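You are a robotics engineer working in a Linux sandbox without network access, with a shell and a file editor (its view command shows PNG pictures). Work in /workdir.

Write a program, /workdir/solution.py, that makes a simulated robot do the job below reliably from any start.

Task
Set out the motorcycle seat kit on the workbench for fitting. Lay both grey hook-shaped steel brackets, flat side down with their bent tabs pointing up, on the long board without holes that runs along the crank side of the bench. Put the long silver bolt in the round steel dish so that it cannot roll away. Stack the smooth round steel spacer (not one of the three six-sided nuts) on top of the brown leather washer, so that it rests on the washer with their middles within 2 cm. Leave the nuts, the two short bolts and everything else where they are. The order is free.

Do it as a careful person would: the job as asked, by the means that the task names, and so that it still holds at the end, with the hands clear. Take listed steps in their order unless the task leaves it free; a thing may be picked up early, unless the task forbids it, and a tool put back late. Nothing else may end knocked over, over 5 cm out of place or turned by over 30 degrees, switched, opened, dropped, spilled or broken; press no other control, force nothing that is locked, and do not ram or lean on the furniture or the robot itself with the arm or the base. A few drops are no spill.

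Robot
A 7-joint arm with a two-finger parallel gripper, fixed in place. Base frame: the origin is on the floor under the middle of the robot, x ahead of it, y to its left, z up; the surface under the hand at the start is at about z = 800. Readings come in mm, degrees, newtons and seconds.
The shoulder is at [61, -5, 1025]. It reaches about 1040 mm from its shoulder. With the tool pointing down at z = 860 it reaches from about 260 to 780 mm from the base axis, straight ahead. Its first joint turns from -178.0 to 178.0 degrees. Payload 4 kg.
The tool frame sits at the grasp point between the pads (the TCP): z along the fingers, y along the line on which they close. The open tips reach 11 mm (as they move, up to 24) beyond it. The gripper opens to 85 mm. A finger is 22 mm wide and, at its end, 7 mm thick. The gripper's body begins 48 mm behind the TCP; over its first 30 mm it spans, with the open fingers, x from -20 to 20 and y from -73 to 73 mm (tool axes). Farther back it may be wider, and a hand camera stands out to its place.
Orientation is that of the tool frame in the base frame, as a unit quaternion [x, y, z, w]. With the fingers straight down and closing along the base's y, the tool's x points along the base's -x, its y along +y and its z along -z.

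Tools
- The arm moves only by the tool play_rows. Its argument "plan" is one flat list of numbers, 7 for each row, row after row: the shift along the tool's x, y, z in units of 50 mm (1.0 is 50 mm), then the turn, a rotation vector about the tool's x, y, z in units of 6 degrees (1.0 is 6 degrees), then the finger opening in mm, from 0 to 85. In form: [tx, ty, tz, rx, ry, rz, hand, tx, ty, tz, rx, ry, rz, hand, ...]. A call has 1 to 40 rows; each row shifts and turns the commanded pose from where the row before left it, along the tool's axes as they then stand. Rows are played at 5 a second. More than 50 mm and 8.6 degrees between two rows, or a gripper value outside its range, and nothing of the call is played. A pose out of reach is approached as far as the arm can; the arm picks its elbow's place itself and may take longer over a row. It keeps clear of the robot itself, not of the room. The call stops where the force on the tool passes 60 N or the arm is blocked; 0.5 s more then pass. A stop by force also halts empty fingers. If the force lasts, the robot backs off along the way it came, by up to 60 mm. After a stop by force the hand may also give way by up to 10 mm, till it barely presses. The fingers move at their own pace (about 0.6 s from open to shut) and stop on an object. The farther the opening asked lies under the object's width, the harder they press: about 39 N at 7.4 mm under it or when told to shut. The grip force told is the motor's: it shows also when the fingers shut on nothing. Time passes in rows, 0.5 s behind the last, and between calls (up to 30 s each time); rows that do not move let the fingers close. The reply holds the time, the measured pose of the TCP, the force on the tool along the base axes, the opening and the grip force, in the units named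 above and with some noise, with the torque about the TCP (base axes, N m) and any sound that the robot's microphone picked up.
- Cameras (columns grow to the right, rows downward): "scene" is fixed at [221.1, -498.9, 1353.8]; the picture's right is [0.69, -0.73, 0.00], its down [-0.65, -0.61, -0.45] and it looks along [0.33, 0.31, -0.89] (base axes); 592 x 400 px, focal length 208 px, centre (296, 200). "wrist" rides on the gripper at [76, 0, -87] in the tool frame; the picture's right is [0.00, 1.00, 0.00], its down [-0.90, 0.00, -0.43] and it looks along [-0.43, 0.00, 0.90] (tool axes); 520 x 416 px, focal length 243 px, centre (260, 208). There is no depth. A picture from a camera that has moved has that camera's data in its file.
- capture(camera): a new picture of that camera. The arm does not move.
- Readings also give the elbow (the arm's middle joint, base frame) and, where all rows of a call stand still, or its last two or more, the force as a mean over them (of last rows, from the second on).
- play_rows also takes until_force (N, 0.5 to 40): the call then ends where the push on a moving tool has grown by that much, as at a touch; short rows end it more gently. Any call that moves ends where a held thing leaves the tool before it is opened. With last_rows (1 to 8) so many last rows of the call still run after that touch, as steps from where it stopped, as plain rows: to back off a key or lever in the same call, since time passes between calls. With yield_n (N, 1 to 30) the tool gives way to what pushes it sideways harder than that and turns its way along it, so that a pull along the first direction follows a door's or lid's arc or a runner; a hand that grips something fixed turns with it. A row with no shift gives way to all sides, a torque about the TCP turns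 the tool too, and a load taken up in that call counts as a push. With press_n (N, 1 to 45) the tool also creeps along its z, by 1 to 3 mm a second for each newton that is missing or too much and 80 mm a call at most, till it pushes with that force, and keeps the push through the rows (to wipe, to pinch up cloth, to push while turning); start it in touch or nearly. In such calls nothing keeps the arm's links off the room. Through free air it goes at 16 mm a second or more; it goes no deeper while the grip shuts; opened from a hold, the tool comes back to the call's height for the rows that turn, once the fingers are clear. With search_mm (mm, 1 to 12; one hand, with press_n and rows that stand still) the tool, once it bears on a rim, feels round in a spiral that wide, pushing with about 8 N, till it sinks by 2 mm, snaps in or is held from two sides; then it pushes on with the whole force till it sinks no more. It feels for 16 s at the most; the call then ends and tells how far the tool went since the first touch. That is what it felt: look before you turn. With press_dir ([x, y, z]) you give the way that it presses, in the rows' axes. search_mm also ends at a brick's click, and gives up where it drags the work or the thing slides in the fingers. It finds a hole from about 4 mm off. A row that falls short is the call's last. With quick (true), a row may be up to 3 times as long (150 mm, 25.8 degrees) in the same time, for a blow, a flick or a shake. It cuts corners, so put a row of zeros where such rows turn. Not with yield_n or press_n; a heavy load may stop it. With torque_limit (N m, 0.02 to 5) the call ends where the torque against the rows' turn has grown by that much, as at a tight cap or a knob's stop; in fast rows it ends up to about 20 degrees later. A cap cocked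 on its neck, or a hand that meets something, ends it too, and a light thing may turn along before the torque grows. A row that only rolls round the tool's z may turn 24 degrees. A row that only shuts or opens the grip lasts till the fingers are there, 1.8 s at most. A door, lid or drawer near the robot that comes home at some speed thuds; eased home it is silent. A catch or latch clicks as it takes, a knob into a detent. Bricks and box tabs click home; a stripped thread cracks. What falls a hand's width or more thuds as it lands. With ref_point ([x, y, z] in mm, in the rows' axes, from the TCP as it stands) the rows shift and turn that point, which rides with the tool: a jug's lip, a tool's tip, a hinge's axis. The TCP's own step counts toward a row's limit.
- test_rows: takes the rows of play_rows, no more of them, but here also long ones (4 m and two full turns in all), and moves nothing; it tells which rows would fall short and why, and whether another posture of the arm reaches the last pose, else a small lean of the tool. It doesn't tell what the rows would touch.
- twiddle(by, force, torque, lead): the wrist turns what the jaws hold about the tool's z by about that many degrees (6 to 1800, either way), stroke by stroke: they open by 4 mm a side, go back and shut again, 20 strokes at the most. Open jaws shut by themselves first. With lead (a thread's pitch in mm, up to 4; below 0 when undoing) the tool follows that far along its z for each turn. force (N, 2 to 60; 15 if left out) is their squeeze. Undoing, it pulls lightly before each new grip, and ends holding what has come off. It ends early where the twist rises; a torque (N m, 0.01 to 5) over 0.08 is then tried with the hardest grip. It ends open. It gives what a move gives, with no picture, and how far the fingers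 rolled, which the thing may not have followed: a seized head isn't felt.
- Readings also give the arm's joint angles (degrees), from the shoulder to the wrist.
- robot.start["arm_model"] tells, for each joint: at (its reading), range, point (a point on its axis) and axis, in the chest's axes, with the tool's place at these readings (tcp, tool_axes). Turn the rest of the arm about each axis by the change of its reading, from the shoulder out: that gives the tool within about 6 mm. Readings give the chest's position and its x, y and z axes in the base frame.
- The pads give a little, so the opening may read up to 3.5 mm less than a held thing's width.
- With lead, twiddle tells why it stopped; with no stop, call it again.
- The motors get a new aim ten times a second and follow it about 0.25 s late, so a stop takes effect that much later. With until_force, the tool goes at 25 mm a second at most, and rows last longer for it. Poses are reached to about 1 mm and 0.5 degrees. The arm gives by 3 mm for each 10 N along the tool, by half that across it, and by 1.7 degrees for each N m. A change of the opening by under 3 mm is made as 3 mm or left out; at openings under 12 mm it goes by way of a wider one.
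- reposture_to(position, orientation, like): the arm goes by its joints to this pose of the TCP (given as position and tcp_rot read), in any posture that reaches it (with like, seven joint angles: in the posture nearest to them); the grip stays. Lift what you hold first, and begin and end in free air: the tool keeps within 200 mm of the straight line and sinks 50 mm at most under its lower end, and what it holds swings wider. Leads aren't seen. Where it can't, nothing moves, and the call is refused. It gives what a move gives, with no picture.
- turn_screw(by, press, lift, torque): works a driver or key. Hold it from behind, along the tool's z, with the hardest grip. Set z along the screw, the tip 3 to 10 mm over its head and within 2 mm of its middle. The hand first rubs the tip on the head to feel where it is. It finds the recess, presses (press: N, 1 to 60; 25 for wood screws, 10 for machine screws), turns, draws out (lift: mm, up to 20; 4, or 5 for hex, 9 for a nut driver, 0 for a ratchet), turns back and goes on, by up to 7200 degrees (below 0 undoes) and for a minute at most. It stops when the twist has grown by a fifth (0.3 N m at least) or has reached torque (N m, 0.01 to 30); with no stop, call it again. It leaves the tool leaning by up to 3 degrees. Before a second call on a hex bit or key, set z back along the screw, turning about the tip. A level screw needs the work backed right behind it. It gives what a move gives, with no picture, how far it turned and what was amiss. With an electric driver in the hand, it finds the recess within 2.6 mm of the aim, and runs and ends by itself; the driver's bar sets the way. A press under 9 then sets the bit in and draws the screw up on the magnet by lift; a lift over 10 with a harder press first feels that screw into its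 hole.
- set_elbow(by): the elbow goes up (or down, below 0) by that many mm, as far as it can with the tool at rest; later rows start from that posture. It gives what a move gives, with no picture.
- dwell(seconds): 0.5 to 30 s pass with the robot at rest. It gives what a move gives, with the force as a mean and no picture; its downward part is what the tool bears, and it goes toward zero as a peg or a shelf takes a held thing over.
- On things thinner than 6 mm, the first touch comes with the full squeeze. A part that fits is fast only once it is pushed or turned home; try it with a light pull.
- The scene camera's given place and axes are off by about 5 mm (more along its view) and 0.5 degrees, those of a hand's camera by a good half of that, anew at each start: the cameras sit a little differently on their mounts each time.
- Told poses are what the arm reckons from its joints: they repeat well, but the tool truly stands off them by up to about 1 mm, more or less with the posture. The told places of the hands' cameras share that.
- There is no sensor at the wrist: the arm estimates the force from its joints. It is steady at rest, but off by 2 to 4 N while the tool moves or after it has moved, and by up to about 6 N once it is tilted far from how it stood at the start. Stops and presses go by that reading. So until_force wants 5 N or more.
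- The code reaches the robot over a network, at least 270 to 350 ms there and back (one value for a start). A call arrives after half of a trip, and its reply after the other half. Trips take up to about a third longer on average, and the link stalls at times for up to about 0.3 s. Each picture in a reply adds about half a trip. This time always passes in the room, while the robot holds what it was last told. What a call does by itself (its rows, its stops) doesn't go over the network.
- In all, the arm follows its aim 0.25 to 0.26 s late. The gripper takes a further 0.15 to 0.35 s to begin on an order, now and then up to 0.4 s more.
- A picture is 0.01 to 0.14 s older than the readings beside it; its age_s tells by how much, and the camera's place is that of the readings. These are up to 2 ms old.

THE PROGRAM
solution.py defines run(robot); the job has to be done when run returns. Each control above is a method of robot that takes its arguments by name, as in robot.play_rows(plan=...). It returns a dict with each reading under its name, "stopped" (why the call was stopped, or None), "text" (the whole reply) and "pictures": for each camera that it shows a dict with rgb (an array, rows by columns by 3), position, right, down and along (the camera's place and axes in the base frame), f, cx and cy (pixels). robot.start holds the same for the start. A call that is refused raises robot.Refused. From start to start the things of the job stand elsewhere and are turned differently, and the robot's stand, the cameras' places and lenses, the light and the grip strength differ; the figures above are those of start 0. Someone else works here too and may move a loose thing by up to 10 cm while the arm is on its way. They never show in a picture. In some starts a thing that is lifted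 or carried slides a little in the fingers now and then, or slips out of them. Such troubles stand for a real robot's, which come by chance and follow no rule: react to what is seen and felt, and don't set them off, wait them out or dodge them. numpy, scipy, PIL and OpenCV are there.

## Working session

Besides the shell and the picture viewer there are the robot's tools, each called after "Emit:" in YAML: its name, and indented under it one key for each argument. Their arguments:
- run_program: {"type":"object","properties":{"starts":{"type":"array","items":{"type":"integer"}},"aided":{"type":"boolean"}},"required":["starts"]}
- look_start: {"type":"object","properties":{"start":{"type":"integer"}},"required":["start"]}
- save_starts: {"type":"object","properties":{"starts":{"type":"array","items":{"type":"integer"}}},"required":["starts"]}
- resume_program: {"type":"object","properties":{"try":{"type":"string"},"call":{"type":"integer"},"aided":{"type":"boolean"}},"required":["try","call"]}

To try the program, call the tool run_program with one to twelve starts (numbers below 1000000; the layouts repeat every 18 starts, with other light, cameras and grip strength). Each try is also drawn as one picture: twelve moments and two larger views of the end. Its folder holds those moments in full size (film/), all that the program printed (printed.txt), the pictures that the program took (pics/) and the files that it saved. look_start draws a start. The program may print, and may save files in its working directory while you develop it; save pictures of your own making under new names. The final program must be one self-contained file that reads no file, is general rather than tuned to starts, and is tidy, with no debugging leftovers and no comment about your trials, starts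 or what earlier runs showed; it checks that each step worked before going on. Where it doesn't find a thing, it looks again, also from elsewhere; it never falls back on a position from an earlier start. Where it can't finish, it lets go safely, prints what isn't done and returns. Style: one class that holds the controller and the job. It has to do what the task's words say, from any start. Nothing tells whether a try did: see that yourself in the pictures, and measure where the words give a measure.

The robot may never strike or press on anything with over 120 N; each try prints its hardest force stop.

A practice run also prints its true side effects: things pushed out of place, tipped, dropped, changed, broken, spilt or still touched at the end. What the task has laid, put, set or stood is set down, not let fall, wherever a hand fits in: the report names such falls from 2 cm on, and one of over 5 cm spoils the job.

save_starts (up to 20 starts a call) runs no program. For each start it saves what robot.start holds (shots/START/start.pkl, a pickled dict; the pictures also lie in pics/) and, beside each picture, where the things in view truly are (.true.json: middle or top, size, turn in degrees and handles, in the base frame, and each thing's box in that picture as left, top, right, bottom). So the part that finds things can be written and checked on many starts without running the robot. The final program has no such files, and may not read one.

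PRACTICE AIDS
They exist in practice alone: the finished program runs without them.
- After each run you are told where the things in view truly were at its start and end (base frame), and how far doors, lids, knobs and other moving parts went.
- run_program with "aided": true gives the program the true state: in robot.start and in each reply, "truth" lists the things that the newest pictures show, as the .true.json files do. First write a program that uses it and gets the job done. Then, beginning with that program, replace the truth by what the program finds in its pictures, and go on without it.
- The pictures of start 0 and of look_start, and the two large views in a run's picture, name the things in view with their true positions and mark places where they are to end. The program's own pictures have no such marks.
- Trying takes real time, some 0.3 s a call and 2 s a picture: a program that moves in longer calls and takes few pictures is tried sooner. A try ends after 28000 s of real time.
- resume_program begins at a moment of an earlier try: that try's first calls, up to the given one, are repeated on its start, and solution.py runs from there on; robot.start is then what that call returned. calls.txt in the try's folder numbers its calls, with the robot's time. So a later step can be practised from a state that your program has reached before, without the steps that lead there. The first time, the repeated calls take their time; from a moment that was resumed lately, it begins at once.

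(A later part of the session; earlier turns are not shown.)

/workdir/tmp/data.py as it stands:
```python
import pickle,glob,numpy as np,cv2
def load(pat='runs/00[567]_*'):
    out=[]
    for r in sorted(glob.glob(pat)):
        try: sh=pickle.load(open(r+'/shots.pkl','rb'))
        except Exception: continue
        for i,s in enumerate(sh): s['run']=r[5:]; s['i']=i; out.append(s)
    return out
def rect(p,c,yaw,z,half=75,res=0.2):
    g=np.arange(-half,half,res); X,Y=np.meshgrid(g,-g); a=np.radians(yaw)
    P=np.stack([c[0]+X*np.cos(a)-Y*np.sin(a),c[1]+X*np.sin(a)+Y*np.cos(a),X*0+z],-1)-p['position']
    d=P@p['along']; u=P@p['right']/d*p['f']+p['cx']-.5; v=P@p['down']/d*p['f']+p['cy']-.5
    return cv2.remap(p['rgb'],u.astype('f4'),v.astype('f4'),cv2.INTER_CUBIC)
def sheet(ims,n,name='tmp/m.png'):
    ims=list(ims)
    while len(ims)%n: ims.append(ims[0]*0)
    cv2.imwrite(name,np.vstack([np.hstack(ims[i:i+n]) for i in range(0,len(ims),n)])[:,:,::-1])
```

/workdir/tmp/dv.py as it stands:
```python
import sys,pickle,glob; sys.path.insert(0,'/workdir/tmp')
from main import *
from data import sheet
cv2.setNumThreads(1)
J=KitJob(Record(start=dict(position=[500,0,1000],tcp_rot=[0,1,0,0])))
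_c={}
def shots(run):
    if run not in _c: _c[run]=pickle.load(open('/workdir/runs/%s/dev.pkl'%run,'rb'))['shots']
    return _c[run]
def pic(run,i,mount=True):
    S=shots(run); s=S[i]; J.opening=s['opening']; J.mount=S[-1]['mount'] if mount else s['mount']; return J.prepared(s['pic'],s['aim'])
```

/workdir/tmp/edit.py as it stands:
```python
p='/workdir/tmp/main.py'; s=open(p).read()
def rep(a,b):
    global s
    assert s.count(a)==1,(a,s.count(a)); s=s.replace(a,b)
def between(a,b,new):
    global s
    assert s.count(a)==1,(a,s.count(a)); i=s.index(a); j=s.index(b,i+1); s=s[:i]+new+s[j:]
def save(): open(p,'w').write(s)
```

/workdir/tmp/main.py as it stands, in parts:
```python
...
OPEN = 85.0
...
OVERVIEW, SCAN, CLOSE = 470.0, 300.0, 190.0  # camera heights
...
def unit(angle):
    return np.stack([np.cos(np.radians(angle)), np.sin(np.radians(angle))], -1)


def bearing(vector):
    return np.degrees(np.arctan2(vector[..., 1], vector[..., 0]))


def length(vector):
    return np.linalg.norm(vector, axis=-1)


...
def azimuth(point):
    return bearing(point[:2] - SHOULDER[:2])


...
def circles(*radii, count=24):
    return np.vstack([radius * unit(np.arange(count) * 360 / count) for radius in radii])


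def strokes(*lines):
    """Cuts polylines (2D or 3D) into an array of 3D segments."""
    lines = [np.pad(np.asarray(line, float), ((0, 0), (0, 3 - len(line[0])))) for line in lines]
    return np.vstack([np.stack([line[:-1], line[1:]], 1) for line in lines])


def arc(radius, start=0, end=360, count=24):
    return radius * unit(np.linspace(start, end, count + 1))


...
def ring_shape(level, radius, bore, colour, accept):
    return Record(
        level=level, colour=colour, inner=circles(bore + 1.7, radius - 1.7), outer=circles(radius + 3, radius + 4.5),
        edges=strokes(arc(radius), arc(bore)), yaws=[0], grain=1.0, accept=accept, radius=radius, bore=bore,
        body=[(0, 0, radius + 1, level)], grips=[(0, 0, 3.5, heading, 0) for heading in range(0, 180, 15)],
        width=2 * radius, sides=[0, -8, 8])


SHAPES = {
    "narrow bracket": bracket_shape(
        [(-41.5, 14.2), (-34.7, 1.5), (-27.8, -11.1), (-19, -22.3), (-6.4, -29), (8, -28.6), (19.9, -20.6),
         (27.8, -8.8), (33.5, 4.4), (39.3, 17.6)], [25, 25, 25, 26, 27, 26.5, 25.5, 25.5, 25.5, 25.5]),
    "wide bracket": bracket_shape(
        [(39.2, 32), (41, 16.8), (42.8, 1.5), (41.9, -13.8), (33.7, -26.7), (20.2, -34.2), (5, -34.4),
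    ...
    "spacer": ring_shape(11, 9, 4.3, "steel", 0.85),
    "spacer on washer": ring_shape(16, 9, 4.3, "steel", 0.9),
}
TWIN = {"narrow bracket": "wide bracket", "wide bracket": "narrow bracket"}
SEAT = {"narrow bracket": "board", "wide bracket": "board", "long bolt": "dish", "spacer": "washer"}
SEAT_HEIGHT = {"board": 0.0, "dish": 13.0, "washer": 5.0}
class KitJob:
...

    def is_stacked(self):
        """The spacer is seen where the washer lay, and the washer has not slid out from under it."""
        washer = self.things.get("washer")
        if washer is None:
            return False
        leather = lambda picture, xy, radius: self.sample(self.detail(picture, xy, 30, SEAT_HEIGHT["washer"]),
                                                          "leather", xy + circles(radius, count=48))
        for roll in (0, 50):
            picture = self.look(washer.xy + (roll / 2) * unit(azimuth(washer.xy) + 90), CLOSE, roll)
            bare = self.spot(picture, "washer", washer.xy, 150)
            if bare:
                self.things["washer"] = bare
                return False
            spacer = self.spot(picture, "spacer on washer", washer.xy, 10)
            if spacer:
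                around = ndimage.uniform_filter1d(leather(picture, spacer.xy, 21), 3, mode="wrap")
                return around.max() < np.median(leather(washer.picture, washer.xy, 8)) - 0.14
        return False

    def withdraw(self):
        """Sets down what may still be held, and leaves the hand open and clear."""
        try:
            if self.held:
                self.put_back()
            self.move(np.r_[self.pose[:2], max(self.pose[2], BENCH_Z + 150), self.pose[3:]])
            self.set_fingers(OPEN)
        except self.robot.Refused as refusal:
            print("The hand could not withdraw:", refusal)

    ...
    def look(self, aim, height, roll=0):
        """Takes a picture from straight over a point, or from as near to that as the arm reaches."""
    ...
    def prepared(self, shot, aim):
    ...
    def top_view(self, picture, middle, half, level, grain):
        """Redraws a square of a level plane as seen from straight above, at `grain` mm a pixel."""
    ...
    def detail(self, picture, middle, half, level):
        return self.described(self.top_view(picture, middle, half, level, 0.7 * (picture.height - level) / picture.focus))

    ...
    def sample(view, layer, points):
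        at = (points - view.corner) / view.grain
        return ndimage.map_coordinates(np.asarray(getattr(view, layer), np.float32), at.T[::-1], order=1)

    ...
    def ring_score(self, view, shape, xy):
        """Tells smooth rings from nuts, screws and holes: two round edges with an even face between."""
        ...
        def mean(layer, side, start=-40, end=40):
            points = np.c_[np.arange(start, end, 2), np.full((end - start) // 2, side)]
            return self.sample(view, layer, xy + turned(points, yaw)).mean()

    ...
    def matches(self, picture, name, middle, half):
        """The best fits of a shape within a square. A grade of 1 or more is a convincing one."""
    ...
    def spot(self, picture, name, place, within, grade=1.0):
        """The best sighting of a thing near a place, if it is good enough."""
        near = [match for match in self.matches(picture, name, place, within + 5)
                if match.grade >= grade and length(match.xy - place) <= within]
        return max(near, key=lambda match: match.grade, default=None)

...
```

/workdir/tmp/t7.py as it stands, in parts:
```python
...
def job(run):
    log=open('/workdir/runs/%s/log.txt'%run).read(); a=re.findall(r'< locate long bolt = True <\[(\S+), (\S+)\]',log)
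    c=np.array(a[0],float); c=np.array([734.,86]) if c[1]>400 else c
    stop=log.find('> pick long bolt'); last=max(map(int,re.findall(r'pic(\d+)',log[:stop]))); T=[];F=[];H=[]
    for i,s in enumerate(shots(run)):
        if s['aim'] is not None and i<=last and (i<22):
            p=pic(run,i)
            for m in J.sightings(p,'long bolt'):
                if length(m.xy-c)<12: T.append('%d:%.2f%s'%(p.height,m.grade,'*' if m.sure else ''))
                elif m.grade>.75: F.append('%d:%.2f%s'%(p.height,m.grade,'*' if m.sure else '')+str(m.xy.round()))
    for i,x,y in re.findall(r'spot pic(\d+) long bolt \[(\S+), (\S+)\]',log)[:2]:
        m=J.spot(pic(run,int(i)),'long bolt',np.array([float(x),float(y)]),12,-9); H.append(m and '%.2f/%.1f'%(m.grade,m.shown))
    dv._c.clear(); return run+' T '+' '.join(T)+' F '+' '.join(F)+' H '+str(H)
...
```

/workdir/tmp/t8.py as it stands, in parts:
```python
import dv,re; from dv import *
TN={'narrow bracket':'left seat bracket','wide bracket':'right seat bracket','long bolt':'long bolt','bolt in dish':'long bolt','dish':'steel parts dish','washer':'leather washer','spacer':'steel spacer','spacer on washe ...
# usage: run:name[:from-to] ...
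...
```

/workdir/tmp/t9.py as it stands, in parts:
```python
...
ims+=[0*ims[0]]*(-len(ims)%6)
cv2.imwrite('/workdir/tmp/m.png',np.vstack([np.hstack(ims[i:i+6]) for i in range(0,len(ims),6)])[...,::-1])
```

```bash
cd /workdir; cat > tmp/t10.py <<'E'
import dv,re,os; from dv import *
from multiprocessing import Pool
SHAPES.setdefault("covered washer",Record(level=5,colour="leather",inner=circles(10.4),outer=circles(14.5),edges=strokes(arc(12)),yaws=[0],grain=1.0,accept=1.0))
cases=[]
for d in sorted(glob.glob('/workdir/runs/0*')):
    if not os.path.exists(d+'/log.txt') or not os.path.exists(d+'/dev.pkl'): continue
    if sys.argv[1:] and not any(a in d for a in sys.argv[1:]): continue
    seen=set()
    for m in re.finditer(r'spot pic(\d+) spacer on washer \[([-\d.]+), ([-\d.]+)\]',open(d+'/log.txt').read()):
        if m[1] not in seen: cases.append((os.path.basename(d),int(m[1]),np.array([float(m[2]),float(m[3])])))
        seen.add(m[1])
def one(c):
    run,i,w=c; 
    if run not in dv._c: dv._c.clear()
    p=pic(run,i); s=J.spot(p,'spacer on washer',w,25,0); cw=J.spot(p,'covered washer',w,30,0); b=J.spot(p,'washer',w,150,0)
    al=sorted([m for m in J.matches(p,'covered washer',w,35)],key=lambda m:-m.grade)
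    f=lambda m:'%.2f@%.1f'%(m.grade,length(m.xy-w)) if m else '-'
    T=shots(run)[i].get('truth',{}); tr=''
    if 'steel spacer' in T: a,bb=(np.array(T[k]['centre']) for k in('steel spacer','leather washer')); tr='true d%.1f z%.1f'%(length(a[:2]-bb[:2]),a[2])
    v=J.top_view(p,w,30,5,60/120); im=np.ascontiguousarray(np.clip(v.rgb,0,255).astype(np.uint8)[:120,:120]); cv2.putText(im,'%s:%d'%(run[1:3]+run[9:],i),(2,10),0,.35,(0,255,0),1)
    return '%s %d spacer %s cov %s 2nd %s bare %s gap %s %s'%(run,i,f(s),f(cw),f(al[1]) if len(al)>1 else '',f(b),'%.1f'%length(s.xy-cw.xy) if s and cw else '',tr),im
with Pool(2) as P: R=P.map(one,cases)
for t,_ in R: print(t)
ims=[r[1] for r in R]; ims+=[0*ims[0]]*(-len(ims)%14)
cv2.imwrite('/workdir/tmp/m.png',np.vstack([np.hstack(ims[i:i+14]) for i in range(0,len(ims),14)])[...,::-1])
E
python3 tmp/t10.py
```

```text
008_start5 21 spacer 2.14@1.8 cov 0.91@7.3 2nd 0.43@23.9 bare - gap 7.0 
008_start5 22 spacer 2.15@1.8 cov 0.89@6.8 2nd 0.75@50.7 bare - gap 6.5 
008_start5 25 spacer 2.10@2.7 cov 0.89@0.6 2nd 0.42@17.7 bare 0.29@115.6 gap 2.6 
008_start5 29 spacer 2.12@2.5 cov 0.85@1.1 2nd 0.44@17.1 bare 0.11@116.4 gap 1.5 
008_start9 26 spacer 2.17@1.4 cov 1.00@0.9 2nd 0.40@36.6 bare 0.20@84.2 gap 0.6 
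008_start9 31 spacer 2.16@1.3 cov 1.01@1.0 2nd 0.40@37.5 bare 0.21@84.8 gap 0.5 
009_start18 26 spacer 1.83@2.4 cov 0.72@0.3 2nd 0.41@54.3 bare 0.17@70.8 gap 2.7 
009_start18 30 spacer 1.82@2.5 cov 0.73@0.3 2nd 0.41@55.0 bare 0.24@102.5 gap 2.8 
009_start19 35 spacer 2.18@0.9 cov 0.99@0.9 2nd 0.44@67.0 bare - gap 0.4 
009_start19 70 spacer 2.18@1.1 cov 0.97@1.0 2nd 0.27@21.4 bare 0.17@115.8 gap 0.3 
009_start20 20 spacer 2.12@1.9 cov 0.71@8.8 2nd 0.59@55.9 bare - gap 10.6 
009_start20 21 spacer 2.16@1.9 cov 0.74@8.4 2nd 0.56@36.7 bare - gap 10.3 
009_start20 27 spacer 1.94@2.0 cov 0.83@1.8 2nd 0.23@30.1 bare - gap 2.8 
009_start20 31 spacer 1.93@2.3 cov 0.85@1.2 2nd 0.28@21.8 bare - gap 2.8 
009_start21 33 spacer 1.84@6.0 cov 0.33@24.4 2nd 0.33@24.4 bare 1.49@131.7 gap 21.3 
009_start21 34 spacer 1.73@6.6 cov 0.33@5.1 2nd 0.33@5.1 bare 0.09@88.9 gap 2.6 
009_start21 90 spacer 1.80@6.0 cov 0.38@23.5 2nd 0.36@48.5 bare 1.47@131.8 gap 20.8 
009_start21 91 spacer 1.75@7.0 cov 0.30@5.8 2nd 0.30@5.8 bare - gap 1.8 
009_start21 110 spacer 1.85@0.7 cov 0.81@0.4 2nd 0.76@41.7 bare - gap 0.3 
009_start22 36 spacer 2.00@1.2 cov 0.91@1.3 2nd 0.45@20.0 bare - gap 0.4 
009_start22 53 spacer 1.99@1.4 cov 0.93@1.6 2nd 0.47@24.4 bare - gap 0.4 
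009_start24 20 spacer 2.18@1.6 cov 0.84@2.5 2nd 0.27@20.4 bare - gap 3.3 
009_start24 24 spacer 2.18@1.3 cov 0.83@2.5 2nd 0.27@21.4 bare - gap 3.3 
009_start25 21 spacer 1.47@1.3 cov 0.53@1.1 2nd 0.47@20.0 bare 0.08@104.0 gap 1.1 
009_start25 22 spacer 1.09@0.6 cov 0.45@1.8 2nd 0.37@28.0 bare - gap 1.7 
009_start25 62 spacer 1.39@1.8 cov 0.30@20.4 2nd 0.40@35.4 bare 0.14@106.0 gap 19.7 
009_start25 63 spacer 1.17@1.3 cov 0.49@1.0 2nd 0.43@27.9 bare 0.05@21.0 gap 2.2 
009_start26 32 spacer 1.60@0.8 cov 1.44@0.3 2nd 0.32@40.2 bare - gap 0.6 
009_start26 33 spacer 1.73@1.0 cov 1.10@0.5 2nd 0.29@28.7 bare - gap 1.4 
009_start26 79 spacer - cov 1.46@9.9 2nd 0.33@36.4 bare 1.62@9.6 gap  
009_start26 80 spacer - cov 1.53@9.4 2nd 0.48@47.6 bare 1.64@9.4 gap  
009_start26 85 spacer 1.71@1.1 cov 1.32@0.6 2nd 0.31@50.2 bare - gap 0.6 
009_start28 21 spacer 2.05@1.7 cov 1.11@1.4 2nd 0.32@29.5 bare 0.08@91.3 gap 0.5 
009_start28 22 spacer 1.99@1.7 cov 0.96@1.5 2nd 0.39@18.8 bare 0.04@119.1 gap 0.8 
009_start28 26 spacer 2.06@1.6 cov 1.05@1.2 2nd 0.41@20.2 bare 0.07@92.3 gap 0.5 
009_start29 22 spacer 2.12@2.8 cov 0.89@2.6 2nd 0.31@46.9 bare 0.10@96.6 gap 0.5 
009_start29 23 spacer 2.15@2.9 cov 0.73@1.7 2nd 0.45@51.1 bare - gap 1.9 
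009_start29 27 spacer 2.11@2.8 cov 0.87@2.5 2nd 0.32@46.6 bare 0.05@97.4 gap 0.5 
009_start30 23 spacer 2.16@0.9 cov 1.06@0.8 2nd 0.34@41.5 bare 0.16@30.6 gap 1.6 
009_start30 27 spacer 2.16@0.9 cov 1.11@0.6 2nd 0.28@36.0 bare 0.14@30.8 gap 0.5 
009_start31 21 spacer 2.14@0.5 cov 1.13@0.7 2nd 0.39@30.2 bare 0.08@129.5 gap 0.6 
009_start31 25 spacer 2.15@0.3 cov 1.14@0.6 2nd 0.39@29.0 bare 0.22@124.4 gap 0.6 
010_start19 29 spacer 2.18@0.9 cov 1.14@0.7 2nd 0.26@23.1 bare 0.12@131.6 gap 0.5 true d1.4 z810.0
010_start19 33 spacer 2.18@0.7 cov 1.15@0.5 2nd 0.56@68.5 bare 0.01@113.4 gap 0.5 true d1.4 z810.0
010_start20 20 spacer 2.16@0.5 cov 0.90@0.9 2nd 0.57@56.4 bare - gap 1.3 true d2.2 z810.0
010_start20 24 spacer 2.17@0.8 cov 0.93@0.7 2nd 0.56@56.3 bare - gap 1.4 true d2.2 z810.0
010_start21 64 spacer 1.78@3.8 cov 1.00@1.7 2nd 0.28@24.2 bare - gap 2.1 true d2.8 z810.0
010_start21 68 spacer 1.75@4.6 cov 0.98@1.9 2nd 0.29@47.9 bare 0.05@23.2 gap 2.7 true d2.8 z810.0
010_start22 23 spacer 1.94@0.4 cov 1.06@0.5 2nd 0.46@24.9 bare - gap 0.1 true d0.0 z811.0
010_start22 27 spacer 1.96@0.5 cov 1.06@0.6 2nd 0.49@24.6 bare - gap 0.1 true d0.0 z811.0
010_start25 24 spacer 1.93@2.0 cov 0.98@19.6 2nd 0.44@45.2 bare 0.75@19.8 gap 18.9 true d18.0 z808.0
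010_start25 28 spacer 1.90@2.1 cov 1.07@19.9 2nd 0.44@28.0 bare 0.83@19.7 gap 19.0 true d18.0 z808.0
010_start26 34 spacer 1.71@1.4 cov 1.28@0.7 2nd 0.26@39.4 bare - gap 0.7 true d1.0 z810.0
010_start26 38 spacer 1.79@1.5 cov 1.30@1.0 2nd 0.31@41.1 bare - gap 0.6 true d1.0 z810.0
015_start36 101 spacer 1.72@0.6 cov 1.24@0.3 2nd 0.46@21.5 bare 0.12@104.3 gap 0.3 true d1.0 z810.0
015_start37 97 spacer 1.82@2.4 cov 1.24@0.8 2nd 0.40@22.0 bare 0.03@139.7 gap 1.6 true d2.0 z810.0
015_start37 180 spacer 1.86@2.0 cov 1.11@0.7 2nd 0.43@21.3 bare 0.06@21.5 gap 1.2 true d2.0 z810.0
015_start38 21 spacer 2.17@1.6 cov 1.08@1.0 2nd 0.70@37.6 bare - gap 0.8 true d1.4 z810.0
015_start38 25 spacer 2.16@1.4 cov 1.00@0.9 2nd 0.76@37.6 bare - gap 0.8 true d1.4 z810.0
015_start39 21 spacer 2.18@1.3 cov 0.94@0.4 2nd 0.32@19.9 bare 0.01@122.1 gap 1.0 true d1.4 z810.0
015_start39 25 spacer 2.18@1.5 cov 0.92@0.4 2nd 0.31@43.1 bare 0.04@121.3 gap 1.2 true d1.4 z810.0
015_start41 102 spacer 1.72@1.1 cov 1.16@1.0 2nd 0.55@24.8 bare - gap 0.1 true d1.0 z810.0
015_start41 105 spacer 1.58@2.7 cov 0.80@2.3 2nd 0.57@25.0 bare 0.12@115.6 gap 1.9 true d3.0 z810.0
015_start41 108 spacer 1.63@1.1 cov 1.05@0.3 2nd 0.59@26.0 bare 0.02@122.9 gap 0.8 true d2.0 z810.0
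015_start41 111 spacer 1.64@0.4 cov 0.99@1.5 2nd 0.57@25.9 bare 0.09@120.7 gap 1.2 true d2.0 z810.0
015_start42 21 spacer 2.18@0.9 cov 1.09@0.7 2nd 0.24@35.2 bare - gap 0.4 true d1.0 z810.0
015_start42 25 spacer 2.18@1.1 cov 1.09@0.9 2nd 0.26@21.8 bare - gap 0.4 true d1.0 z810.0
015_start43 17 spacer 2.17@1.7 cov 1.00@1.0 2nd 0.39@35.5 bare - gap 1.1 true d2.0 z810.0
015_start43 23 spacer 2.17@2.1 cov 1.05@1.4 2nd 0.36@35.5 bare - gap 1.2 true d2.0 z810.0
015_start44 21 spacer 2.16@0.4 cov 1.12@0.3 2nd 0.29@20.8 bare - gap 0.5 true d1.0 z810.0
015_start44 25 spacer 2.16@0.3 cov 1.10@0.3 2nd 0.32@20.9 bare - gap 0.6 true d1.0 z810.0
015_start47 21 spacer 2.14@1.0 cov 1.02@0.4 2nd 0.33@46.5 bare - gap 0.7 true d1.0 z810.0
015_start47 25 spacer 2.14@1.3 cov 1.10@0.6 2nd 0.33@46.5 bare - gap 0.7 true d1.0 z810.0
```

View /workdir/tmp/m.png

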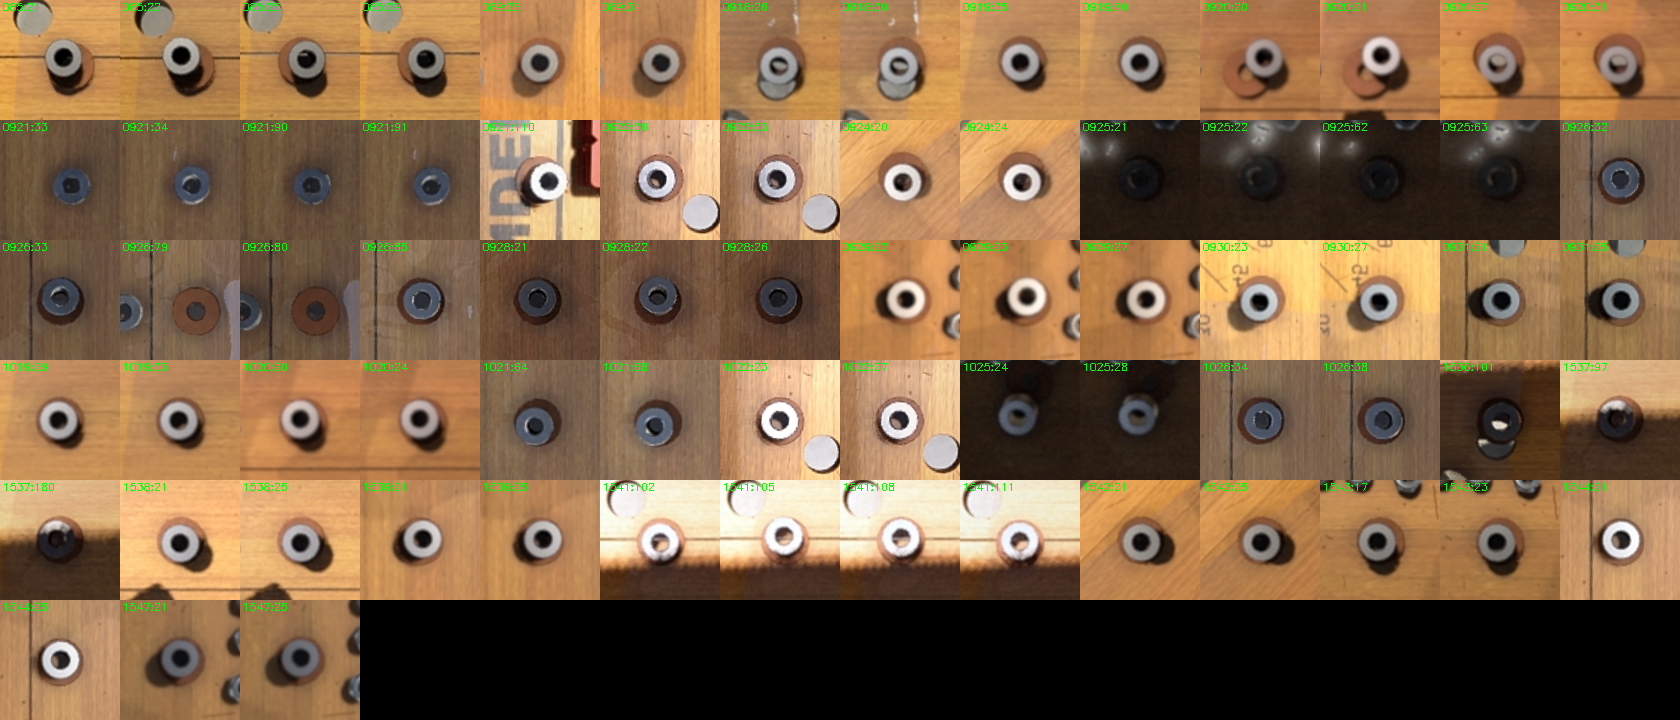

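```bash
cd /workdir/tmp; cat > e15.py <<'E'
from edit import *
between('    def is_stacked(self):','    def withdraw(self):','''    def is_stacked(self):
        """The spacer is seen within the washer's outline or, where that is too dim to show, at its place."""
        if "washer" not in self.things:
            return False
        likely = False
        for roll in (0, 50, -50):
            place = self.things["washer"].xy
            picture = self.look(place + roll * unit(azimuth(place) + 90), CLOSE, roll)
            washer = self.spot(picture, "washer's rim", place, 30) or self.spot(picture, "washer", place, 150, 1.4)
            if washer:
                self.things["washer"], likely = washer, False
            if self.spot(picture, "spacer on washer", self.things["washer"].xy, 10):
                if washer:
                    return True
                likely = True
        return likely

''')
rep('''    "spacer on washer": ring_shape(16, 9, 4.3, "steel", 0.9),
''','''    "spacer on washer": ring_shape(16, 9, 4.3, "steel", 0.9),
    "washer's rim": Record(level=5, colour="leather", inner=circles(10.4), outer=circles(14.5),
                           edges=strokes(arc(12)), yaws=[0], grain=1.0, accept=0.68),
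''')
save()
E
python3 e15.py; cd ..; cat > tmp/c1.py <<'E'
import dv,re,os; from dv import *
from multiprocessing import Pool
import ev2_old as O
TN={'washer':'leather washer','spacer':'steel spacer'}
def cand(p,T,key):
    out=[]
    if any(k not in T for k in TN.values()): return out
    stacked=T['steel spacer']['foot_top_z'][0]>803
    for n,tn in TN.items():
        c=np.array(T[tn]['centre'][:2]); ms=J.matches(p,n,p.eye[:2],0.55*p.height)
        for m in ms:
            d=length(m.xy-c); nad=length(m.xy-p.eye[:2])/p.height
            if nad>0.55 or m.shown<0.8 or (stacked and d<25) or 5<d<25: continue
            near=min(((length(np.array(t['centre'][:2])-m.xy),k) for k,t in T.items() if 'centre' in t))
            if d>5 and m.grade<-0.15: continue
            v=J.detail(p,m.xy,22,SHAPES[n].level)
            for k,a in vars(v).items():
                if isinstance(a,np.ndarray) and a.ndim>1: setattr(v,k,a.astype(np.float32))
            out.append(dict(key=key,n=n,ok=d<=5,g=m.grade,nad=nad,h=p.height,xy=m.xy,v=v,what=near[1] if near[0]<10 else '?'))
    return out
def new(run):
    S=shots(run); out=[]; idx=[i for i,s in enumerate(S) if s['pic']['position'][2]<1040 and s['aim'] is not None]
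    def Tof(i):
        T=dict(S[i]['truth'])
        for s in S[i:]:
            for k,t in s['truth'].items(): T.setdefault(k,t)
        return T
    close=[i for i in idx if any(k in Tof(i) and length(np.array(Tof(i)[k]['centre'][:2])-S[i]['pic']['position'][:2])<120 for k in TN.values())]
    for i in close[:22]+[i for i in idx if i not in close][:14]:
        T=Tof(i)
        for k in TN.values():
            if k not in [t['name'] for t in S[i]['seen']] and k in T: T[k]=dict(T[k],centre=[9e3,9e3,0])
        out+=cand(pic(run,i),T,(run,i))
    dv._c.clear(); return out
def old(i):
    s=O.S[i]; J.mount=np.zeros(6); J.opening=OPEN if s['width']>75 else 0
    return cand(J.prepared(s['pic'],np.array(s['pic']['position'][:2])),s['truth'],('old',i))
if __name__=='__main__':
    pats=sys.argv[2:]
    runs=[os.path.basename(d) for p in pats if p!='old' for d in sorted(glob.glob('/workdir/runs/%s_*'%p))]
    with Pool(2) as P:
        R=sum(P.map(new,runs,1),[])
        if 'old' in pats: R+=sum(P.map(old,[i for i,s in enumerate(O.S) if s['pic']['position'][2]<1040 and s['width']>75 and not s['tag'].startswith(('held','over ','hover','start','dest'))]),[])
    pickle.dump(R,open('/workdir/tmp/%s.pkl'%sys.argv[1],'wb')); print(len(R))
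E
cat > tmp/ev2_old.py <<'E'
from data import load
S=load('runs/00[567]_*')
E
time python3 tmp/c1.py rings 010 015 old
```

```text
4080
real	1m40.520s
user	3m9.462s
sys	0m4.515s
```

```bash
cd /workdir; cat > tmp/c2.py <<'E'
import dv; from dv import *
R=sum([pickle.load(open('/workdir/tmp/%s.pkl'%a,'rb')) for a in (sys.argv[1:] or ['rings'])],[])
def show(n,fn,lim=0.4,draw=True):
    Q=[r for r in R if r['n']==n and r['nad']<lim]
    for r in Q: r['s']=fn(r['v'],SHAPES[n],r['xy'])
    tp=sorted([r for r in Q if r['ok']],key=lambda r:r['s']); fp=sorted([r for r in Q if not r['ok']],key=lambda r:-r['s'])
    print(n,len(tp),len(fp),'true',*['%.2f'%r['s'] for r in tp[:14]],'p25 %.2f'%tp[len(tp)//4]['s'],'| false',*['%.2f'%r['s'] for r in fp[:14]])
    rows=[]
    for L in(tp,fp):
        ims=[]
        for r in L[:14]:
            im=cv2.resize(np.clip(r['v'].rgb,0,255).astype(np.uint8),(120,120)); cv2.putText(im,'%.2f %s:%d'%(r['s'],r['key'][0][-2:],r['key'][1]),(2,10),0,.38,(0,255,0),1); cv2.putText(im,r['what'][:18],(2,116),0,.35,(0,255,255),1); ims.append(im)
        rows.append(np.hstack(ims))
    return rows
if __name__=='__main__':
    cv2.imwrite('/workdir/tmp/m.png',np.vstack(show('spacer',J.ring_score)+show('washer',J.ring_score))[...,::-1])
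E
python3 tmp/c2.py
```

```text
spacer 74 1885 true 0.46 0.49 0.52 0.58 0.62 0.66 0.71 0.73 0.73 0.73 0.76 0.76 0.78 0.92 p25 1.13 | false 0.84 0.77 0.76 0.75 0.69 0.67 0.67 0.67 0.59 0.59 0.58 0.57 0.56 0.54
washer 54 940 true 0.17 0.63 0.71 0.77 0.84 0.95 1.06 1.10 1.10 1.15 1.17 1.18 1.19 1.19 p25 1.19 | false 0.47 0.42 0.38 0.38 0.37 0.37 0.34 0.34 0.33 0.29 0.29 0.29 0.27 0.26
```

View /workdir/tmp/m.png

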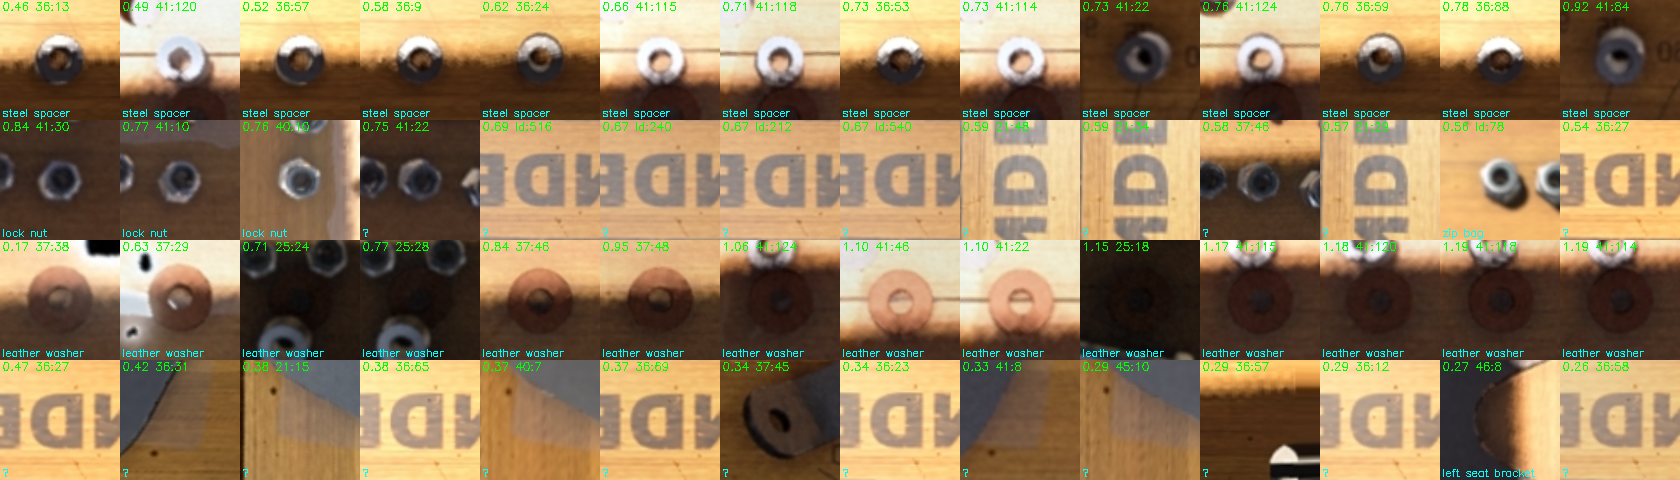

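```bash
cd /workdir; cat > tmp/c3.py <<'E'
from c2 import *
np.set_printoptions(linewidth=200,precision=2,suppress=True,sign=' ')
rs=np.arange(3,11.6,.6)
def prof(v,xy):
    d=unit(2*bearing(circles(1,count=48))+180)
    return np.array([np.mean(J.sample(v,'cos',xy+circles(r,count=48))*d[:,0]+J.sample(v,'sin',xy+circles(r,count=48))*d[:,1]) for r in rs])
Q=[r for r in R if r['n']=='spacer' and r['nad']<.4]
for r in Q: r['s']=J.ring_score(r['v'],SHAPES['spacer'],r['xy'])
tp=sorted([r for r in Q if r['ok']],key=lambda r:r['s']); fp=sorted([r for r in Q if not r['ok']],key=lambda r:-r['s'])
print(rs)
for r in tp[:14:2]+tp[14::10]: print(prof(r['v'],r['xy']),'T %.2f'%r['s'])
for r in fp[:5]+fp[10:24:2]: print(prof(r['v'],r['xy']),'F %.2f'%r['s'],r['what'])
E
python3 tmp/c3.py; grep -h -B1 "< pick spacer" runs/015_*/log.txt | head -5; grep -h "opening\|width" runs/015_start38/calls.txt | head -3
```

```text
[  3.    3.6   4.2   4.8   5.4   6.    6.6   7.2   7.8   8.4   9.    9.6  10.2  10.8  11.4]
[ 0.4   0.54  0.76  0.72  0.51  0.27  0.29  0.35  0.45  0.65  0.73  0.7   0.54  0.28  0.03] T 0.46
[ 0.52  0.65  0.82  0.81  0.59  0.24  0.14  0.34  0.53  0.7   0.79  0.74  0.52  0.21 -0.01] T 0.52
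[ 0.21  0.58  0.76  0.68  0.46  0.07  0.01  0.22  0.58  0.77  0.77  0.66  0.46  0.24  0.1 ] T 0.62
[ 0.39  0.73  0.83  0.76  0.52  0.15  0.03  0.28  0.57  0.71  0.68  0.53  0.32  0.03 -0.17] T 0.71
[ 0.32  0.64  0.76  0.72  0.43  0.1   0.16  0.35  0.59  0.72  0.67  0.44  0.18  0.02 -0.07] T 0.73
[ 0.47  0.48  0.72  0.71  0.47  0.2   0.05  0.3   0.64  0.78  0.75  0.54  0.27  0.06 -0.1 ] T 0.76
[ 0.59  0.76  0.71  0.59  0.45  0.13  0.02  0.31  0.6   0.73  0.72  0.58  0.31  0.02 -0.12] T 0.78
[ 0.18  0.46  0.6   0.53  0.37  0.32  0.43  0.62  0.78  0.8   0.71  0.58  0.59  0.51  0.41] T 0.93
[ 0.91  0.92  0.86  0.53  0.22  0.3   0.42  0.58  0.75  0.86  0.89  0.82  0.65  0.44  0.27] T 1.33
[ 0.62  0.8   0.82  0.67  0.34  0.16  0.37  0.67  0.79  0.8   0.82  0.8   0.62  0.29  0.13] T 1.42
[ 0.84  0.95  0.95  0.85  0.46  0.23  0.35  0.67  0.86  0.91  0.91  0.84  0.64  0.36  0.22] T 1.48
[ 0.72  0.89  0.91  0.81  0.42  0.2   0.17  0.45  0.76  0.88  0.92  0.9   0.75  0.42  0.15] T 1.51
[ 0.52  0.78  0.91  0.93  0.77  0.3   0.17  0.55  0.86  0.92  0.9   0.8   0.64  0.43  0.27] T 1.53
[ 0.66  0.71  0.82  0.86  0.78  0.55  0.52  0.75  0.86  0.85  0.7   0.41  0.14  0.07  0.08] F 0.84 lock nut
[ 0.49  0.61  0.66  0.71  0.64  0.5   0.53  0.73  0.83  0.76  0.54  0.32  0.18  0.12  0.11] F 0.77 lock nut
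[ 0.58  0.57  0.64  0.73  0.73  0.56  0.57  0.76  0.83  0.74  0.54  0.3   0.14  0.1   0.1 ] F 0.76 lock nut
[ 0.43  0.46  0.55  0.64  0.62  0.48  0.45  0.7   0.83  0.8   0.65  0.37  0.18  0.15  0.11] F 0.75 ?
[ 0.27  0.39  0.47  0.45  0.35  0.23  0.13  0.06  0.12  0.33  0.55  0.65  0.61  0.43  0.21] F 0.69 ?
[ 0.28  0.47  0.66  0.71  0.6   0.52  0.43  0.59  0.7   0.65  0.52  0.28  0.1   0.04  0.08] F 0.58 ?
[ 0.65  0.59  0.65  0.7   0.68  0.58  0.57  0.66  0.7   0.68  0.55  0.35  0.2   0.15  0.16] F 0.56 zip bag
[ 0.21  0.47  0.7   0.78  0.69  0.46  0.56  0.73  0.8   0.71  0.51  0.29  0.15  0.11  0.11] F 0.54 lock nut
[ 0.28  0.41  0.49  0.47  0.36  0.24  0.15  0.1   0.17  0.38  0.58  0.66  0.63  0.48  0.26] F 0.53 ?
[ 0.25  0.41  0.49  0.47  0.37  0.26  0.16  0.1   0.16  0.38  0.58  0.66  0.63  0.49  0.27] F 0.52 ?
[ 0.53  0.57  0.65  0.61  0.54  0.42  0.47  0.63  0.74  0.6   0.41  0.21  0.12  0.15  0.16] F 0.51 zip bag
[ 0.27  0.4   0.51  0.49  0.38  0.27  0.18  0.12  0.23  0.48  0.65  0.71  0.68  0.53  0.29] F 0.50 ?
  . feel_down [443.0, -474.0, 829.6, 1.0, 15.0, 0.0] 50 = 0.0 
 < pick spacer [667.6, -456.8] = True 
--
  . feel_down [506.9, -537.9, 829.6, 302.7, 15.0, 0.0] 50 = 0.0 
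 < pick spacer [590.4, -540.2] = True 
```

```bash
cd /workdir; cat > tmp/c4.py <<'E'
from c2 import *
from scipy.optimize import minimize
np.set_printoptions(linewidth=200,precision=2,suppress=True,sign=' ')
def feats(v,sh,xy):
    at=lambda l,r,c=24:J.sample(v,l,xy+circles(r,count=c))
    d=unit(2*bearing(circles(1))+180)
    rd=lambda r:at('cos',r)*d[:,0]+at('sin',r)*d[:,1]
    e=lambda r:rd(r).mean()
    face=(sh.bore+sh.radius)/2; L=at('light',face); bes=sh.radius+3
    con=at(sh.colour,face)-at(sh.colour,bes)
    return dict(emin=min(e(sh.bore),e(sh.radius)),ebore=e(sh.bore),eout=e(sh.radius),emid=e(face),eout2=e(sh.radius+.6),
      emed=min(np.median(rd(sh.bore)),np.median(rd(sh.radius))),emidmed=np.median(rd(face)),
      rad=np.median(abs(at('light',sh.bore+1.6)-at('light',sh.radius-1.6))),rollmean=np.mean(abs(L-np.roll(L,2))),rollmed=np.median(abs(L-np.roll(L,2))),
      c25=np.percentile(con,25),c50=np.median(con),bore=np.clip(np.median(L)-np.median(at('light',2.2)),-1,1),col=np.median(at(sh.colour,face)),
      colout=np.median(at(sh.colour,sh.radius-1)),colfar=np.median(at(sh.colour,bes)),dark=max(0,np.median(at('light',bes)-L)-.5),red=max(0,.27-np.median(at('hue',face))))
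if __name__=='__main__':
  from itertools import combinations
  n='spacer'; Q=[r for r in R if r['n']==n and r['nad']<.42]
  F=[feats(r['v'],SHAPES[n],r['xy']) for r in Q]; K=list(F[0]); X=np.array([[f[k] for k in K] for f in F]); y=np.array([1. if r['ok'] else -1. for r in Q])
  from scipy.optimize import linprog
  res=[]
  for k in (2,3,4):
   for c in combinations(range(len(K)-2),k):
    A=X[:,c]; mu=A[y>0].mean(0); w0=mu-A[y<0].mean(0)
    def loss(p): 
        z=y*(A@p[:-1]+p[-1]); h=np.maximum(0,1-z); g=-2*(h*y); return (h**2).sum()+.02*(p[:-1]**2).sum(), np.r_[g@A+.04*p[:-1],g.sum()]
    o=minimize(loss,np.zeros(k+1),jac=True); s=A@o.x[:-1]; nrm=np.linalg.norm(o.x[:-1])
    res.append((o.fun,k,[K[i] for i in c],o.x[:-1]/nrm,np.sort(s[y>0])[:3]/nrm,np.sort(s[y<0])[::-1][:3]/nrm))
  for k in(2,3,4):
    for r in sorted([r for r in res if r[1]==k],key=lambda r:r[0])[:6]: print('%.1f'%r[0],*r[2:])
E
python3 tmp/c4.py
```

```text
11.9 ['emin', 'colout'] [ 0.94  0.34] [ 0.65  0.66  0.69] [ 0.72  0.66  0.66]
12.8 ['emed', 'colout'] [ 0.94  0.34] [ 0.61  0.66  0.72] [ 0.7   0.69  0.68]
15.3 ['emin', 'rollmed'] [ 0.77 -0.63] [ 0.38  0.41  0.43] [ 0.46  0.41  0.39]
17.1 ['emin', 'rad'] [ 0.77 -0.64] [ 0.39  0.39  0.41] [ 0.42  0.41  0.39]
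17.7 ['emed', 'rad'] [ 0.73 -0.68] [ 0.33  0.36  0.44] [ 0.47  0.41  0.41]
17.8 ['emed', 'rollmed'] [ 0.75 -0.66] [ 0.33  0.38  0.46] [ 0.47  0.43  0.41]
9.6 ['ebore', 'emed', 'colout'] [ 0.38  0.79  0.48] [ 0.87  0.89  0.9 ] [ 0.93  0.87  0.87]
10.1 ['emin', 'emed', 'colout'] [ 0.76  0.46  0.46] [ 0.84  0.89  0.89] [ 0.92  0.88  0.87]
10.8 ['emin', 'eout', 'colout'] [ 0.86  0.36  0.37] [ 0.82  0.87  0.88] [ 0.91  0.84  0.83]
10.9 ['emin', 'rad', 'colout'] [ 0.91 -0.33  0.26] [ 0.59  0.6   0.62] [ 0.62  0.6   0.57]
11.0 ['emin', 'ebore', 'colout'] [ 0.88  0.23  0.42] [ 0.77  0.82  0.84] [ 0.88  0.79  0.78]
11.1 ['eout', 'emed', 'colout'] [ 0.5   0.75  0.42] [ 0.83  0.97  0.99] [ 0.96  0.92  0.91]
7.6 ['ebore', 'eout', 'emed', 'colout'] [ 0.47  0.52  0.49  0.51] [ 1.12  1.12  1.17] [ 1.18  1.1   1.07]
7.9 ['ebore', 'emed', 'rad', 'colout'] [ 0.47  0.61 -0.56  0.29] [ 0.71  0.73  0.79] [ 0.75  0.72  0.72]
8.2 ['emed', 'rad', 'bore', 'colout'] [ 0.67 -0.71  0.09  0.19] [ 0.46  0.46  0.49] [ 0.43  0.43  0.43]
8.8 ['emin', 'ebore', 'emed', 'colout'] [ 0.51  0.34  0.55  0.56] [ 1.03  1.04  1.07] [ 1.11  1.03  1.01]
8.9 ['ebore', 'emed', 'emidmed', 'colout'] [ 0.49  0.76 -0.14  0.4 ] [ 0.84  0.86  0.93] [ 0.9   0.87  0.86]
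8.9 ['ebore', 'eout', 'rad', 'colout'] [ 0.59  0.56 -0.54  0.22] [ 0.77  0.8   0.82] [ 0.83  0.76  0.75]
```

```bash
cd /workdir; sed -i "s/      emed=min(/      small=max(0,e(sh.radius-1.8)-e(sh.radius+.6)),small2=max(0,e(sh.radius-1.8)-e(sh.radius+.6)+.2),emed=min(/" tmp/c4.py; python3 tmp/c4.py
```

```text
10.7 ['emin', 'small'] [ 0.87 -0.49] [ 0.45  0.48  0.5 ] [ 0.48  0.46  0.45]
11.9 ['emin', 'colout'] [ 0.94  0.34] [ 0.65  0.66  0.69] [ 0.72  0.66  0.66]
12.8 ['emed', 'colout'] [ 0.94  0.34] [ 0.61  0.66  0.72] [ 0.7   0.69  0.68]
13.3 ['emin', 'small2'] [ 0.96 -0.27] [ 0.5   0.51  0.52] [ 0.53  0.52  0.5 ]
15.3 ['emin', 'rollmed'] [ 0.77 -0.63] [ 0.38  0.41  0.43] [ 0.46  0.41  0.39]
16.0 ['small', 'emed'] [-0.58  0.81] [ 0.38  0.43  0.52] [ 0.53  0.48  0.46]
8.4 ['emin', 'small', 'col'] [ 0.83 -0.52  0.19] [ 0.53  0.55  0.57] [ 0.53  0.52  0.51]
8.5 ['emin', 'small', 'colout'] [ 0.9  -0.41  0.14] [ 0.54  0.57  0.57] [ 0.54  0.52  0.52]
8.7 ['emin', 'ebore', 'small'] [ 0.74  0.28 -0.62] [ 0.56  0.58  0.59] [ 0.56  0.55  0.53]
8.9 ['emin', 'small', 'bore'] [ 0.83 -0.55  0.05] [ 0.46  0.47  0.48] [ 0.45  0.44  0.43]
9.6 ['ebore', 'emed', 'colout'] [ 0.38  0.79  0.48] [ 0.87  0.89  0.9 ] [ 0.93  0.87  0.87]
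9.8 ['ebore', 'small', 'emed'] [ 0.45 -0.74  0.5 ] [ 0.51  0.58  0.58] [ 0.57  0.54  0.54]
5.7 ['ebore', 'eout', 'small', 'colout'] [ 0.59  0.59 -0.53  0.15] [ 0.8   0.83  0.84] [ 0.76  0.76  0.75]
6.3 ['emin', 'ebore', 'small', 'colout'] [ 0.7   0.38 -0.59  0.17] [ 0.67  0.67  0.69] [ 0.64  0.63  0.62]
6.7 ['ebore', 'small', 'emed', 'colout'] [ 0.53 -0.6   0.57  0.19] [ 0.69  0.73  0.77] [ 0.7   0.69  0.68]
6.8 ['ebore', 'eout', 'small', 'col'] [ 0.52  0.49 -0.55  0.42] [ 0.86  0.86  0.87] [ 0.81  0.81  0.8 ]
6.9 ['emin', 'ebore', 'eout', 'small'] [ 0.51  0.44  0.32 -0.66] [ 0.77  0.77  0.77] [ 0.73  0.72  0.71]
7.0 ['emin', 'ebore', 'small', 'col'] [ 0.71  0.25 -0.63  0.2 ] [ 0.63  0.64  0.66] [ 0.6   0.6   0.58]
```

```bash
cd /workdir; cat > tmp/c5.py <<'E'
from c4 import *
n='spacer'; Q=[r for r in R if r['n']==n and r['nad']<.5]
F=[feats(r['v'],SHAPES[n],r['xy']) for r in Q]; y=np.array([1. if r['ok'] else -1. for r in Q]); nad=np.array([r['nad'] for r in Q])
for K in (['ebore','eout','small','rad','rollmed','c25','bore','col'],['emin','small','rad','rollmed','c25','bore'],['emin','small','rad','rollmed','col'],['ebore','eout','small','rad','col'],['emin','small','rad','rollmed','c25'],['emin','small','rad','c25','bore']):
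  A=np.array([[f[k] for k in K] for f in F])
  for lam in(.05,.5):
    def loss(p): 
        z=y*(A@p[:-1]+p[-1]); h=np.maximum(0,1-z); g=-2*(h*y); return (h**2).sum()+lam*(p[:-1]**2).sum(), np.r_[g@A+2*lam*p[:-1],g.sum()]
    o=minimize(loss,np.zeros(len(K)+1),jac=True); w=o.x[:-1]/np.linalg.norm(o.x[:-1]); s=A@w; m=nad<.4
    print('%.1f'%o.fun,dict(zip(K,w.round(2).tolist())),np.sort(s[(y>0)&m])[[0,1,2,5,10,30]],np.sort(s[(y<0)&m])[::-1][[0,1,2,5,10]])
E
python3 tmp/c5.py
```

```text
9.6 {'ebore': 0.54, 'eout': 0.48, 'small': -0.56, 'rad': -0.24, 'rollmed': -0.28, 'c25': 0.09, 'bore': 0.06, 'col': 0.14} [ 0.76  0.76  0.79  0.83  0.87  1.03] [ 0.73  0.68  0.67  0.66  0.64]
27.7 {'ebore': 0.59, 'eout': 0.51, 'small': -0.49, 'rad': -0.26, 'rollmed': -0.2, 'c25': 0.15, 'bore': 0.07, 'col': 0.14} [ 0.82  0.87  0.9   0.94  0.99  1.17] [ 0.89  0.79  0.77  0.74  0.73]
13.3 {'emin': 0.71, 'small': -0.55, 'rad': -0.35, 'rollmed': -0.24, 'c25': 0.09, 'bore': 0.12} [ 0.43  0.43  0.5   0.51  0.56  0.75] [ 0.41  0.39  0.39  0.37  0.36]
32.6 {'emin': 0.7, 'small': -0.56, 'rad': -0.3, 'rollmed': -0.24, 'c25': 0.17, 'bore': 0.13} [ 0.44  0.51  0.52  0.59  0.64  0.85] [ 0.51  0.44  0.44  0.43  0.41]
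16.5 {'emin': 0.83, 'small': -0.48, 'rad': -0.1, 'rollmed': -0.02, 'col': 0.26} [ 0.56  0.59  0.6   0.63  0.7   0.8 ] [ 0.56  0.55  0.54  0.52  0.51]
37.1 {'emin': 0.84, 'small': -0.4, 'rad': -0.17, 'rollmed': -0.15, 'col': 0.3} [ 0.58  0.6   0.61  0.65  0.72  0.82] [ 0.58  0.56  0.56  0.54  0.52]
13.2 {'ebore': 0.56, 'eout': 0.51, 'small': -0.45, 'rad': -0.21, 'col': 0.42} [ 0.87  0.88  0.9   0.94  0.97  1.09] [ 0.84  0.83  0.81  0.8   0.78]
35.6 {'ebore': 0.64, 'eout': 0.59, 'small': -0.37, 'rad': -0.24, 'col': 0.25} [ 0.89  0.9   0.91  0.96  1.    1.14] [ 0.89  0.84  0.84  0.83  0.79]
21.0 {'emin': 0.87, 'small': -0.5, 'rad': -0.03, 'rollmed': -0.02, 'c25': 0.03} [ 0.45  0.51  0.53  0.56  0.62  0.74] [ 0.49  0.47  0.46  0.45  0.44]
39.1 {'emin': 0.83, 'small': -0.48, 'rad': -0.17, 'rollmed': -0.17, 'c25': 0.16} [ 0.42  0.55  0.59  0.61  0.68  0.81] [ 0.52  0.52  0.52  0.51  0.48]
13.8 {'emin': 0.7, 'small': -0.56, 'rad': -0.42, 'c25': 0.08, 'bore': 0.11} [ 0.41  0.43  0.49  0.5   0.55  0.73] [ 0.4   0.38  0.38  0.37  0.36]
33.5 {'emin': 0.7, 'small': -0.59, 'rad': -0.35, 'c25': 0.17, 'bore': 0.12} [ 0.44  0.51  0.52  0.59  0.64  0.84] [ 0.5   0.45  0.44  0.43  0.42]
```

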